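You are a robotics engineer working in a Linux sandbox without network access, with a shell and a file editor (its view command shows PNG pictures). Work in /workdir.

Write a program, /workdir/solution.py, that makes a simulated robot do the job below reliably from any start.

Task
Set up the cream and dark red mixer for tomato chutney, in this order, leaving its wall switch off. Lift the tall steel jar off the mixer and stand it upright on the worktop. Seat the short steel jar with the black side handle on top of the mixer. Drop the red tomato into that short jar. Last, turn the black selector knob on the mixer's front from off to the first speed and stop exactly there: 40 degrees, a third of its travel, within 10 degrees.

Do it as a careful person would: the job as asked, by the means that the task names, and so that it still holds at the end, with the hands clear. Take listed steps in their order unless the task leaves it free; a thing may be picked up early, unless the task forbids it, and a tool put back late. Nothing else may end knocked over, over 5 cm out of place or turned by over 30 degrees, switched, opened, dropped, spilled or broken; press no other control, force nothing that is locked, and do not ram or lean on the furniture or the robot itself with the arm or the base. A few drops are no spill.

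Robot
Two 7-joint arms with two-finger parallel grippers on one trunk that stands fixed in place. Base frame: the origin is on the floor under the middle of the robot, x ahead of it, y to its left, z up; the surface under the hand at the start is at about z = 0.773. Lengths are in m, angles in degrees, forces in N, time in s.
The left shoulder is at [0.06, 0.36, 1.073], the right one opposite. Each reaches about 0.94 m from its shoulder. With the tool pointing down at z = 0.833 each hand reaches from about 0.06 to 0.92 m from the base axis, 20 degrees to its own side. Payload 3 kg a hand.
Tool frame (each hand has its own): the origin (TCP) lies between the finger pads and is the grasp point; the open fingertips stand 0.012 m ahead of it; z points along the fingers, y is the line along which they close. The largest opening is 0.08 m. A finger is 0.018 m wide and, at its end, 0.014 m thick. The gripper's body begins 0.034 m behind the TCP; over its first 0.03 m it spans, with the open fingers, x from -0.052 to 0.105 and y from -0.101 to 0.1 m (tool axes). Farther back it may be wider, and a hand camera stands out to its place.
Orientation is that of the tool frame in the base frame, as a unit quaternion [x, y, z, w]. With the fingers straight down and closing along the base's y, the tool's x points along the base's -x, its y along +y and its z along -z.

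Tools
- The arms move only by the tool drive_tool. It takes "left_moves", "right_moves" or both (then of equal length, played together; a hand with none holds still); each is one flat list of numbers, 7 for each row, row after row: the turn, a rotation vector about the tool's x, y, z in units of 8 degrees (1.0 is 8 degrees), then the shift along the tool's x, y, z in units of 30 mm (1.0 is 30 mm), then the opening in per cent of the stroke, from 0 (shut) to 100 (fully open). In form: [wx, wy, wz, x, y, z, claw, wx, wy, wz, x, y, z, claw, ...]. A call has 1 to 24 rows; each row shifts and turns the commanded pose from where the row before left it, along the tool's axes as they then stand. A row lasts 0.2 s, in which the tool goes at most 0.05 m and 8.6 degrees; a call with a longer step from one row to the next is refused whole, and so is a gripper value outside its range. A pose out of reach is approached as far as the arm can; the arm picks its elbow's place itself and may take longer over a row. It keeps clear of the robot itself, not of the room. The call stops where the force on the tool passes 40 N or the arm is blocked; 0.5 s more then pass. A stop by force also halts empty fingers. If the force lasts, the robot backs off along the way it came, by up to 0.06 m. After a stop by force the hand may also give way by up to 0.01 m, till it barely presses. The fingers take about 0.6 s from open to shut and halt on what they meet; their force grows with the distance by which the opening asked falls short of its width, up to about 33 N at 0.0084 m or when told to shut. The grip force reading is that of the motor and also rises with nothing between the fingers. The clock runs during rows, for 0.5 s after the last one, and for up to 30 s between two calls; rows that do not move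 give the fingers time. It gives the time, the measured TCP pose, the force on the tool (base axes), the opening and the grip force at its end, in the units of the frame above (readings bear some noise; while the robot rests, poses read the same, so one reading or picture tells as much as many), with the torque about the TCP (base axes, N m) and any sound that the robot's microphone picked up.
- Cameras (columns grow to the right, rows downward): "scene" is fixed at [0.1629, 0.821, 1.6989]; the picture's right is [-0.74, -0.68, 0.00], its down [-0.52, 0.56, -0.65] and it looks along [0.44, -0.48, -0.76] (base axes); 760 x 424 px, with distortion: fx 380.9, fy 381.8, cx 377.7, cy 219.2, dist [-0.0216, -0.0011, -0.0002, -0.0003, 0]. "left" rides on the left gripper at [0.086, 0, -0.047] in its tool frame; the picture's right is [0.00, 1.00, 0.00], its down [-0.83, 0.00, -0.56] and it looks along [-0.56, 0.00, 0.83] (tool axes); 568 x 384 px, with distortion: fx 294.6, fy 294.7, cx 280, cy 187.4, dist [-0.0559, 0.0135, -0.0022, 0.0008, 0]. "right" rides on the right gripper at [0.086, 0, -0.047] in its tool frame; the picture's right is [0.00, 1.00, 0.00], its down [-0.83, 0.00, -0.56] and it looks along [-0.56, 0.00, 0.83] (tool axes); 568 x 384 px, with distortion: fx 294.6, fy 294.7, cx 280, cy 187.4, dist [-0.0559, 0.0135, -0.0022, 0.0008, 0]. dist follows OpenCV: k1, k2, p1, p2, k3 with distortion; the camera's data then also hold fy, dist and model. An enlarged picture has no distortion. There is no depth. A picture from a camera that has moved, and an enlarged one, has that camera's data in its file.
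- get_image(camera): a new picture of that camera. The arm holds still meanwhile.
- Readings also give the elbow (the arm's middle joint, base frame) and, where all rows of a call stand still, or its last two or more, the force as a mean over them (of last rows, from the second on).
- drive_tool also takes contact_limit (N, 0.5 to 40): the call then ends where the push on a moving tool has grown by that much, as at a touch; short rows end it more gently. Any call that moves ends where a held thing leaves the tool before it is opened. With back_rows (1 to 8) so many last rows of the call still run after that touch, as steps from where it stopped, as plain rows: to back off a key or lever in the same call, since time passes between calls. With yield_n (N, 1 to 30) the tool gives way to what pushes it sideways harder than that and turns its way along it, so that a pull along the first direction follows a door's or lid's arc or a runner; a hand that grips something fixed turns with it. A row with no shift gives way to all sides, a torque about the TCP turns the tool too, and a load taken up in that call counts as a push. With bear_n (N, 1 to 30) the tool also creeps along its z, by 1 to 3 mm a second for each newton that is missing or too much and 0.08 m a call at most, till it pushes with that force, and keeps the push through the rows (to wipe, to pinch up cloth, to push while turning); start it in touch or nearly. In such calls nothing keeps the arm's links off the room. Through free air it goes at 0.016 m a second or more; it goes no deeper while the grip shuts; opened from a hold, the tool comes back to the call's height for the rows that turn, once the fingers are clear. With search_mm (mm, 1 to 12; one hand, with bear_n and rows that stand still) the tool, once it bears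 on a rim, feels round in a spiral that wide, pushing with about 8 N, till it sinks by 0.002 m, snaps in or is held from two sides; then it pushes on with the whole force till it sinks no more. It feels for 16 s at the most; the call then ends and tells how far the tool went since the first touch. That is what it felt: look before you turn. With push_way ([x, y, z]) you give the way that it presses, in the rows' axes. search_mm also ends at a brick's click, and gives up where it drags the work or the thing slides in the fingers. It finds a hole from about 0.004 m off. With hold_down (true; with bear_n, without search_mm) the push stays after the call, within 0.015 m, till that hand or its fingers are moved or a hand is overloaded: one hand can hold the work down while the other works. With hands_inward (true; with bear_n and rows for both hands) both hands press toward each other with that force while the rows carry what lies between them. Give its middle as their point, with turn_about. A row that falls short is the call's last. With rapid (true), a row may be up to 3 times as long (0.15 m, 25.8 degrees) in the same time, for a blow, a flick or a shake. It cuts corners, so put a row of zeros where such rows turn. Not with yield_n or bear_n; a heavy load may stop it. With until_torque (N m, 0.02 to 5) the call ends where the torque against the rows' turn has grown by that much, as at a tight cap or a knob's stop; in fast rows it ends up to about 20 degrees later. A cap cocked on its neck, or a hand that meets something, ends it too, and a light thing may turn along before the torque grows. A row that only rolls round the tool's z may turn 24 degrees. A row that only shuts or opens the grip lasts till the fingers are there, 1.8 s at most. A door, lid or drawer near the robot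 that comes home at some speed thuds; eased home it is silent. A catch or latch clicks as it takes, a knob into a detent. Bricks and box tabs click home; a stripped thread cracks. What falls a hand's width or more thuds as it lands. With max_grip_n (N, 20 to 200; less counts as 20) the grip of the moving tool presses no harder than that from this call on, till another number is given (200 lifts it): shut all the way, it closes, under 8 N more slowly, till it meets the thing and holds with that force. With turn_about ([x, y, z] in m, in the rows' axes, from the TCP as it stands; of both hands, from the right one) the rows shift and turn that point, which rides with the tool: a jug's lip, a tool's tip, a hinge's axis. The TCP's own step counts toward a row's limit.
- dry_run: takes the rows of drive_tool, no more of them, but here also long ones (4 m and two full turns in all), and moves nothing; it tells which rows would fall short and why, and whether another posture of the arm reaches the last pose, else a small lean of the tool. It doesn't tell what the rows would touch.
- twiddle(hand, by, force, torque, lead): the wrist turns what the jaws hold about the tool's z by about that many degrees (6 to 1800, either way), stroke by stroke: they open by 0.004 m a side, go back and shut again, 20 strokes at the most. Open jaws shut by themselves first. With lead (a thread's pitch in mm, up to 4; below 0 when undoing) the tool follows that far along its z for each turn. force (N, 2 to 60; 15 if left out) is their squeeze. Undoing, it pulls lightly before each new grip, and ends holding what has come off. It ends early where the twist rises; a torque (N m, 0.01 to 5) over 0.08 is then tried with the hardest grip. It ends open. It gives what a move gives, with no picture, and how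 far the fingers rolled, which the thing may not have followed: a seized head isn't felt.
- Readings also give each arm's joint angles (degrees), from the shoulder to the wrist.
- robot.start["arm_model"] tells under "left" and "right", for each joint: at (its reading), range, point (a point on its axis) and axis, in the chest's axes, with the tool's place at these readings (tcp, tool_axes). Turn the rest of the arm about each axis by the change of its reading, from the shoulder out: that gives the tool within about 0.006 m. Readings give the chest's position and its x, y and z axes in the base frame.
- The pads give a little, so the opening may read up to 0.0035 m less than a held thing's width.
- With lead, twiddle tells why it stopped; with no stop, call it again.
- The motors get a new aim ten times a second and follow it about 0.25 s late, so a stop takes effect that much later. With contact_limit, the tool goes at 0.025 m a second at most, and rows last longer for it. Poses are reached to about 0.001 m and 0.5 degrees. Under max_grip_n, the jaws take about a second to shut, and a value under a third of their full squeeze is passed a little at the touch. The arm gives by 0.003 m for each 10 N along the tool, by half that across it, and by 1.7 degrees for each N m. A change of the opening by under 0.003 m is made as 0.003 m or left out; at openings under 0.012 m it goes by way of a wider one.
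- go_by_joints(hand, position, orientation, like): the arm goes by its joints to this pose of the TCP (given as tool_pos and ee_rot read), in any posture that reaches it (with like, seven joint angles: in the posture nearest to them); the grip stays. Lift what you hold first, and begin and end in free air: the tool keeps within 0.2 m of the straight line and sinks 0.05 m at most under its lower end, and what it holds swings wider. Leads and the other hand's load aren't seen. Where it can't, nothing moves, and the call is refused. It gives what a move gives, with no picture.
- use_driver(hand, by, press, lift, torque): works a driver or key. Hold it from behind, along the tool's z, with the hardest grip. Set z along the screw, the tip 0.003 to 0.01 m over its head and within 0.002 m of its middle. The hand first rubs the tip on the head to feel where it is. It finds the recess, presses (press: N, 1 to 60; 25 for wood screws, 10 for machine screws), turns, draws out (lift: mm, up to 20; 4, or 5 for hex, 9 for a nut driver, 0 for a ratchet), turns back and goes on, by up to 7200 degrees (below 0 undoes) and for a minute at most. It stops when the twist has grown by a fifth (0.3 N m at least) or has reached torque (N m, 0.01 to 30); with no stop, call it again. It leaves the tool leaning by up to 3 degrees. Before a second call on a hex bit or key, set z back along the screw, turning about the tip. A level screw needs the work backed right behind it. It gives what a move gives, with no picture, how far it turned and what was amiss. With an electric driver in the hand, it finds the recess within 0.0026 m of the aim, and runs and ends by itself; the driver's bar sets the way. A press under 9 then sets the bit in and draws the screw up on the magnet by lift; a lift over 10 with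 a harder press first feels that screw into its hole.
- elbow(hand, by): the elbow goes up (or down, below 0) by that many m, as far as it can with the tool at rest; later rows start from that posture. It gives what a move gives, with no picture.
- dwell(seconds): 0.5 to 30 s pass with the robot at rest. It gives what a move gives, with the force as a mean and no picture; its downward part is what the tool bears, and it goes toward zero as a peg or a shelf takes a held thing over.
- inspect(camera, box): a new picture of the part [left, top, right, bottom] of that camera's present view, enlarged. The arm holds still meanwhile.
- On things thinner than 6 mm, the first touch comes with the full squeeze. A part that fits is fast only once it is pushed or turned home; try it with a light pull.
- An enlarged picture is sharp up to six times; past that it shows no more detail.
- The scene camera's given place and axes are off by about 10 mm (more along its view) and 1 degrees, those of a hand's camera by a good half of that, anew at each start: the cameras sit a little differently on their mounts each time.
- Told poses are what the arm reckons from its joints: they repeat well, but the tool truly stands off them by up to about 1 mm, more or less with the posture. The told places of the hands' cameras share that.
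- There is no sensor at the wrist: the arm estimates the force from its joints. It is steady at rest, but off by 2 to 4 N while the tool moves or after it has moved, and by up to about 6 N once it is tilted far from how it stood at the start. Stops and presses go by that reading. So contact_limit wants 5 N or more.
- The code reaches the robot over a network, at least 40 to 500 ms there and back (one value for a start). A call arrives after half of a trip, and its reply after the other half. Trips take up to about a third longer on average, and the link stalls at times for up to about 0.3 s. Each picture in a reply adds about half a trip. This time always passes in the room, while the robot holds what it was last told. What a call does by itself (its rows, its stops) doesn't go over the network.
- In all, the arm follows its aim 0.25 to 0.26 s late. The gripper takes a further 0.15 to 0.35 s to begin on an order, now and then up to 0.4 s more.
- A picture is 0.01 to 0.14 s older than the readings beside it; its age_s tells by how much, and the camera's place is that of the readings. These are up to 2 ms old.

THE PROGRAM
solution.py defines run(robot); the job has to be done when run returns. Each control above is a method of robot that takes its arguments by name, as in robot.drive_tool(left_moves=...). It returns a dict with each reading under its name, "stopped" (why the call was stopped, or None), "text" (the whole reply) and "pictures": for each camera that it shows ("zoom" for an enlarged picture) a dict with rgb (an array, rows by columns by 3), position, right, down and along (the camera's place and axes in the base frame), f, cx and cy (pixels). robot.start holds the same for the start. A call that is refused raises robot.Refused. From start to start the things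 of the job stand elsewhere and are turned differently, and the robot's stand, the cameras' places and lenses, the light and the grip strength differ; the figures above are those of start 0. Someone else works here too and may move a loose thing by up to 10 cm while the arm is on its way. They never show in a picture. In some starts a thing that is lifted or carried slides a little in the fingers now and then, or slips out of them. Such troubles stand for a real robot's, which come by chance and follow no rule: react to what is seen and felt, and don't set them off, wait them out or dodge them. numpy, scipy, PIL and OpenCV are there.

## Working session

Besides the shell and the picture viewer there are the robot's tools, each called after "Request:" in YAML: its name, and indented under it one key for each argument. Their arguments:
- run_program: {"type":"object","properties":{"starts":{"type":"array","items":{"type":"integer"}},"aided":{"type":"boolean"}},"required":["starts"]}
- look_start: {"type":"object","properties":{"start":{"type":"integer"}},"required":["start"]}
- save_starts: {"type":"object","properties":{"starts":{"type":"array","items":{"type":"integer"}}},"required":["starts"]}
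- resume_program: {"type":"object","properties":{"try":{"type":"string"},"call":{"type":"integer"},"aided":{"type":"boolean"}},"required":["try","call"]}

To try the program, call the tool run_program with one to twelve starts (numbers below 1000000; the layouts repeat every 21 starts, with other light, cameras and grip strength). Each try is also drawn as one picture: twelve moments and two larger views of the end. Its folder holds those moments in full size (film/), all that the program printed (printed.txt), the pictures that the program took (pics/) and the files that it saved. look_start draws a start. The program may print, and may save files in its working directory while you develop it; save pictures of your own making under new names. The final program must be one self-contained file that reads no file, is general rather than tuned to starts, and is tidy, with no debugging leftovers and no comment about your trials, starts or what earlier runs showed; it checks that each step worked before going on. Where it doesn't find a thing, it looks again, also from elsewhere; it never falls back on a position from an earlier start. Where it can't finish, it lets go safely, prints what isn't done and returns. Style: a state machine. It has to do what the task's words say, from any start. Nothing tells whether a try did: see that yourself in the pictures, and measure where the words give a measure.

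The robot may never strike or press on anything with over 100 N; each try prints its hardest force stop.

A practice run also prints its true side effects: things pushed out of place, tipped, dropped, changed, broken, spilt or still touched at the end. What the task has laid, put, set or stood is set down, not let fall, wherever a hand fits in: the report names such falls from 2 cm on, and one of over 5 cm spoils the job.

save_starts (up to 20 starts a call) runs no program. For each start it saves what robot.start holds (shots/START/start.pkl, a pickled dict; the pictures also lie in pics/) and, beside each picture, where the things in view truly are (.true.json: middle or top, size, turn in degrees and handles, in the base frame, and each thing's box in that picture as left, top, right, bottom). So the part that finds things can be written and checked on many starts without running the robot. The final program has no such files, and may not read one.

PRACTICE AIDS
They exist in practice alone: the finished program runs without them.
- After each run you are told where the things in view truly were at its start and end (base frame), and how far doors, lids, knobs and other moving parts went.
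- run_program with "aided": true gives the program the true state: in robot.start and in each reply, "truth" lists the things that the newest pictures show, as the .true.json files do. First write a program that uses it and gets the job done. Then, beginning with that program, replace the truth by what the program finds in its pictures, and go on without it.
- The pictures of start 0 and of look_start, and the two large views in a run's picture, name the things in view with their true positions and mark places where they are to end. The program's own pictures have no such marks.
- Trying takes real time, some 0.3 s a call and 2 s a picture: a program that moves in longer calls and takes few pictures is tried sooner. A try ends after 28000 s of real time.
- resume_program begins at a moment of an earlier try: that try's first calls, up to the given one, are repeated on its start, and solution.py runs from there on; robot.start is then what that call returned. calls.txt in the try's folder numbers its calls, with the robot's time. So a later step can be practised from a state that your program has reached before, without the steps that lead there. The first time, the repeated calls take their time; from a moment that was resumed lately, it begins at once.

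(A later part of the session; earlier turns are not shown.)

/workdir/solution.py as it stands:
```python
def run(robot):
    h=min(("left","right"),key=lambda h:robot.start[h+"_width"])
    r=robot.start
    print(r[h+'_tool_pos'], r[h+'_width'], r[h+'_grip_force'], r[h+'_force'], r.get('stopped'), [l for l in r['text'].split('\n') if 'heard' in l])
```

Request:
resume_program:
  try: "125_start534"
  call: 74

```text
start 534: the program ran to its end; ended at 159 s after 0 calls; force stops 0; side effects: none; picture: runs/130_start534/film.png
truly, at the start (base frame, m): tall mixer jar middle [0.86, 0.08, 1.029], turned 5.0 degrees; main worktop top [0.563, 0.856, 0.783], turned 5.0 degrees; small mixer jar middle [0.581, 0.221, 0.836], turned 135.0 degrees; mixer jar seat top [0.836, 0.078, 0.943], turned 5.0 degrees; ripe tomato middle [0.398, 0.306, 0.801], turned 40.0 degrees; mixer speed knob middle [0.725, 0.068, 0.851], turned to 0.0 degrees (shut 0.0, open 120.0); puri press lid middle [0.61, 0.532, 0.907], turned to 110.0 degrees (shut 0.0, open 110.0); tall mixer jar lid middle [0.836, 0.078, 1.135], turned 5.0 degrees; brass mortar middle [0.586, 0.386, 0.826], turned 5.0 degrees; small mixer jar lid middle [0.391, 0.539, 0.804], turned 5.0 degrees; pressure cooker lid middle [0.612, -0.291, 1.079], turned 155.0 degrees; brass pestle middle [0.699, 0.366, 0.871], turned 5.0 degrees
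truly, at the end (base frame, m): tall mixer jar middle [0.413, -0.104, 0.869], turned 1.0 degrees; main worktop top [0.563, 0.856, 0.783], turned 5.0 degrees; small mixer jar middle [0.632, 0.179, 0.836], turned 136.0 degrees; mixer jar seat top [0.836, 0.078, 0.943], turned 5.0 degrees; ripe tomato middle [0.398, 0.306, 0.801], turned 40.0 degrees; mixer speed knob middle [0.725, 0.068, 0.851], turned to 0.0 degrees (shut 0.0, open 120.0); mixer coupler middle [0.836, 0.078, 0.947], turned to 0.0 degrees (shut 0.0, open 360.0); peppercorn cup middle [0.77, 0.253, 0.821], turned 11.0 degrees; brass pestle middle [0.699, 0.366, 0.871], turned 5.0 degrees; mixer grinder middle [0.836, 0.078, 0.874], turned -85.0 degrees; brass mortar middle [0.586, 0.386, 0.826], turned 5.0 degrees; tall mixer jar lid middle [0.388, -0.104, 0.975], turned 1.0 degrees; puri press lid middle [0.61, 0.532, 0.907], turned to 110.0 degrees (shut 0.0, open 110.0); coconut scraper middle [0.874, 0.423, 0.861], turned -175.0 degrees; peeled chikoo middle [0.697, 0.503, 0.807], turned 2.0 degrees; coconut scraper crank middle [0.887, 0.463, 0.923], turned to -0.4 degrees (shut 0.0, open 360.0)
truly, parts that move: mixer speed knob turns from 0 (shut) to 120 (open) degrees: 0 at the start, 0 to 0 on the way, 0 at the end; puri press lid turns from 0 (shut) to 110 (open) degrees: 110 at the start, 110 to 110 on the way, 110 at the end; large burner knob turns from 0 (shut) to 160 (open) degrees: 0 at the start, 0 to 0 on the way, 0 at the end; mixer wall switch turns from -11 (shut) to 11 (open) degrees: -11 at the start, -11 to -11 on the way, -11 at the end; coconut scraper crank turns from 0 (shut) to 360 (open) degrees: -0.4 at the start, -0.4 to -0.4 on the way, -0.4 at the end; mixer coupler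 turns from 0 (shut) to 360 (open) degrees: 0 at the start, 0 to 0 on the way, 0 at the end
[0.6339, 0.1671, 1.0061] 0.0 30.0 [0.5, 0.9, 0.2] stopped in row 6 (left hand): the held thing left the tool; the commanded pose is now the measured one []
```

Request:
resume_program:
  try: "125_start535"
  call: 33

```text
start 535: the program ran to its end; ended at 67 s after 0 calls; force stops 0; side effects: none; picture: runs/131_start535/film.png
truly, at the start (base frame, m): tall mixer jar middle [0.812, -0.318, 1.013], turned -3.0 degrees; main worktop top [0.635, 0.494, 0.768], turned -3.0 degrees; small mixer jar middle [0.358, -0.208, 0.82], turned -91.0 degrees; mixer jar seat top [0.788, -0.317, 0.928], turned -3.0 degrees; ripe tomato middle [0.492, -0.09, 0.786], turned 86.0 degrees; mixer speed knob middle [0.677, -0.31, 0.836], turned to 0.0 degrees (shut 0.0, open 120.0); pressure cooker lid middle [0.511, -0.648, 1.063], turned 147.0 degrees; puri press lid middle [0.633, 0.166, 0.892], turned to 110.0 degrees (shut 0.0, open 110.0); pressure cooker middle [0.521, -0.654, 0.965], turned 147.0 degrees; tall mixer jar lid middle [0.788, -0.317, 1.119], turned -3.0 degrees; brass mortar middle [0.588, 0.026, 0.811], turned -3.0 degrees; brass pestle middle [0.696, -0.011, 0.855], turned -3.0 degrees; small mixer jar lid middle [0.418, 0.206, 0.789], turned -3.0 degrees; kadhi ladle middle [0.937, 0.115, 1.242], turned -93.0 degrees; peeled chikoo middle [0.715, 0.124, 0.791], turned -6.0 degrees; small steel bowl middle [0.724, 0.129, 0.783], turned 84.0 degrees
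truly, at the end (base frame, m): tall mixer jar middle [0.81, -0.32, 1.013], turned -5.0 degrees; main worktop top [0.635, 0.494, 0.768], turned -3.0 degrees; small mixer jar middle [0.358, -0.208, 0.82], turned -91.0 degrees; mixer jar seat top [0.788, -0.317, 0.928], turned -3.0 degrees; ripe tomato middle [0.492, -0.09, 0.786], turned 86.0 degrees; mixer speed knob middle [0.677, -0.31, 0.836], turned to 0.0 degrees (shut 0.0, open 120.0); tall mixer jar lid middle [0.785, -0.318, 1.119], turned -5.0 degrees; mixer grinder plug middle [0.937, -0.466, 0.943], turned -93.0 degrees; mixer grinder middle [0.788, -0.317, 0.859], turned -93.0 degrees; mixer grinder cord middle [0.921, -0.421, 0.804]; peppercorn cup middle [0.749, -0.134, 0.806], turned 2.0 degrees
truly, parts that move: mixer speed knob turns from 0 (shut) to 120 (open) degrees: 0 at the start, 0 to 0 on the way, 0 at the end; puri press lid turns from 0 (shut) to 110 (open) degrees: 110 at the start, 110 to 110 on the way, 110 at the end; mixer wall switch turns from -11 (shut) to 11 (open) degrees: -11 at the start, -11 to -11 on the way, -11 at the end; coconut scraper crank turns from 0 (shut) to 360 (open) degrees: -0.4 at the start, -0.4 to -0.4 on the way, -0.4 at the end
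[0.7875, -0.3172, 1.1871] 0.0 26.8 [-1.0, 0.8, -1.6] stopped in row 8 (right hand): the held thing left the tool; the commanded pose is now the measured one []
```

```bash
cd /workdir; cp /tmp/final_v9.py solution.py; cmp solution.py runs/126_start545/solution.py && cmp solution.py runs/125_start525/solution.py && echo "identical to the tested file"; python -m py_compile solution.py && echo compiles; grep -nE "trace\(|open\(|pickle|truth|\.dev\b|TODO|imwrite|sleep" solution.py; grep -niE "\b(trial|earlier run|start [0-9]+|layout)" solution.py; grep -n "print(" solution.py; awk 'length>120' solution.py | wc -l; sed -n 1,22p solution.py
```

```text
identical to the tested file
compiles
268:    def trace(self, pose, edges):
324:        pixels, across = view.trace(pose, edges)
383:        pixels, across = view.trace(mixer.shifted(shifts[:, None]), mixer_borders(view, mixer))
447:        pixels, across = view.trace(trials[:, None], edges)
540:        pixels, across = view.trace(jars[:, None], (points[shown], tangents[shown]))
559:    pixels, across = view.trace(jars[:, None], (points[near], tangents[near]))
567:    pixels, across = view.trace(jars[:, None], edge)
671:        rims = [step_across(view.shade, *view.trace(jars(x)[:, None], (points[upper], tangents[upper])), gap)
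398:        trial = None if mount is None else 0.007 * x[4:]
399:        edges = [s.misfit(mixer_at(x), trial) for s in sightings] + [s.misfit(s.pose, trial) for s in fingers]
444:    trials = Pose(tool.place(shifts), tool.axes)
447:        pixels, across = view.trace(trials[:, None], edges)
450:            sightings.append(Sighting(view, trials[score.argmax()], edges, 0.0012, dark_to_light, 0.0002))
575:    trials = random.normal(0.0, spread, (count, len(spread)))
577:        score = rate(trials, gap)
578:        best = trials[np.argsort(-score)[:60]]
580:        trials = np.r_[best, best[random.integers(30, size=len(steps))] + steps]
598:    def rate(trials, gap):
599:        jars = moved(trials)
616:    def rate(trials, gap):
617:        return np.mean([rim_match(view, moved(trials), gap) for view in views], 0) - 0.0001 * moved(trials).tilt ** 2
1229:                print("Setback in %s: %s" % (state.__name__, setback))
1236:                print("Not done: " + step)
0
"""Sets up the mixer for tomato chutney.

A state machine (Job) takes the tall jar off the mixer, seats the short jar, drops the tomato in and
turns the knob to the first speed. One arm works at a time, and things are found with that arm's camera,
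which is calibrated against the mixer and the fingers. After each step and after each setback the mixer
and the worktop are looked at afresh, and what is seen there decides what comes next.

Lengths are in metres and angles in degrees, unless it is said otherwise.
"""

import copy
from collections import namedtuple
from types import SimpleNamespace

import cv2
import numpy as np
from scipy import ndimage
from scipy.optimize import least_squares
from scipy.spatial.transform import Rotation

UP = np.array([0.0, 0.0, 1.0])
ROUGH_WORKTOP = 0.773
```

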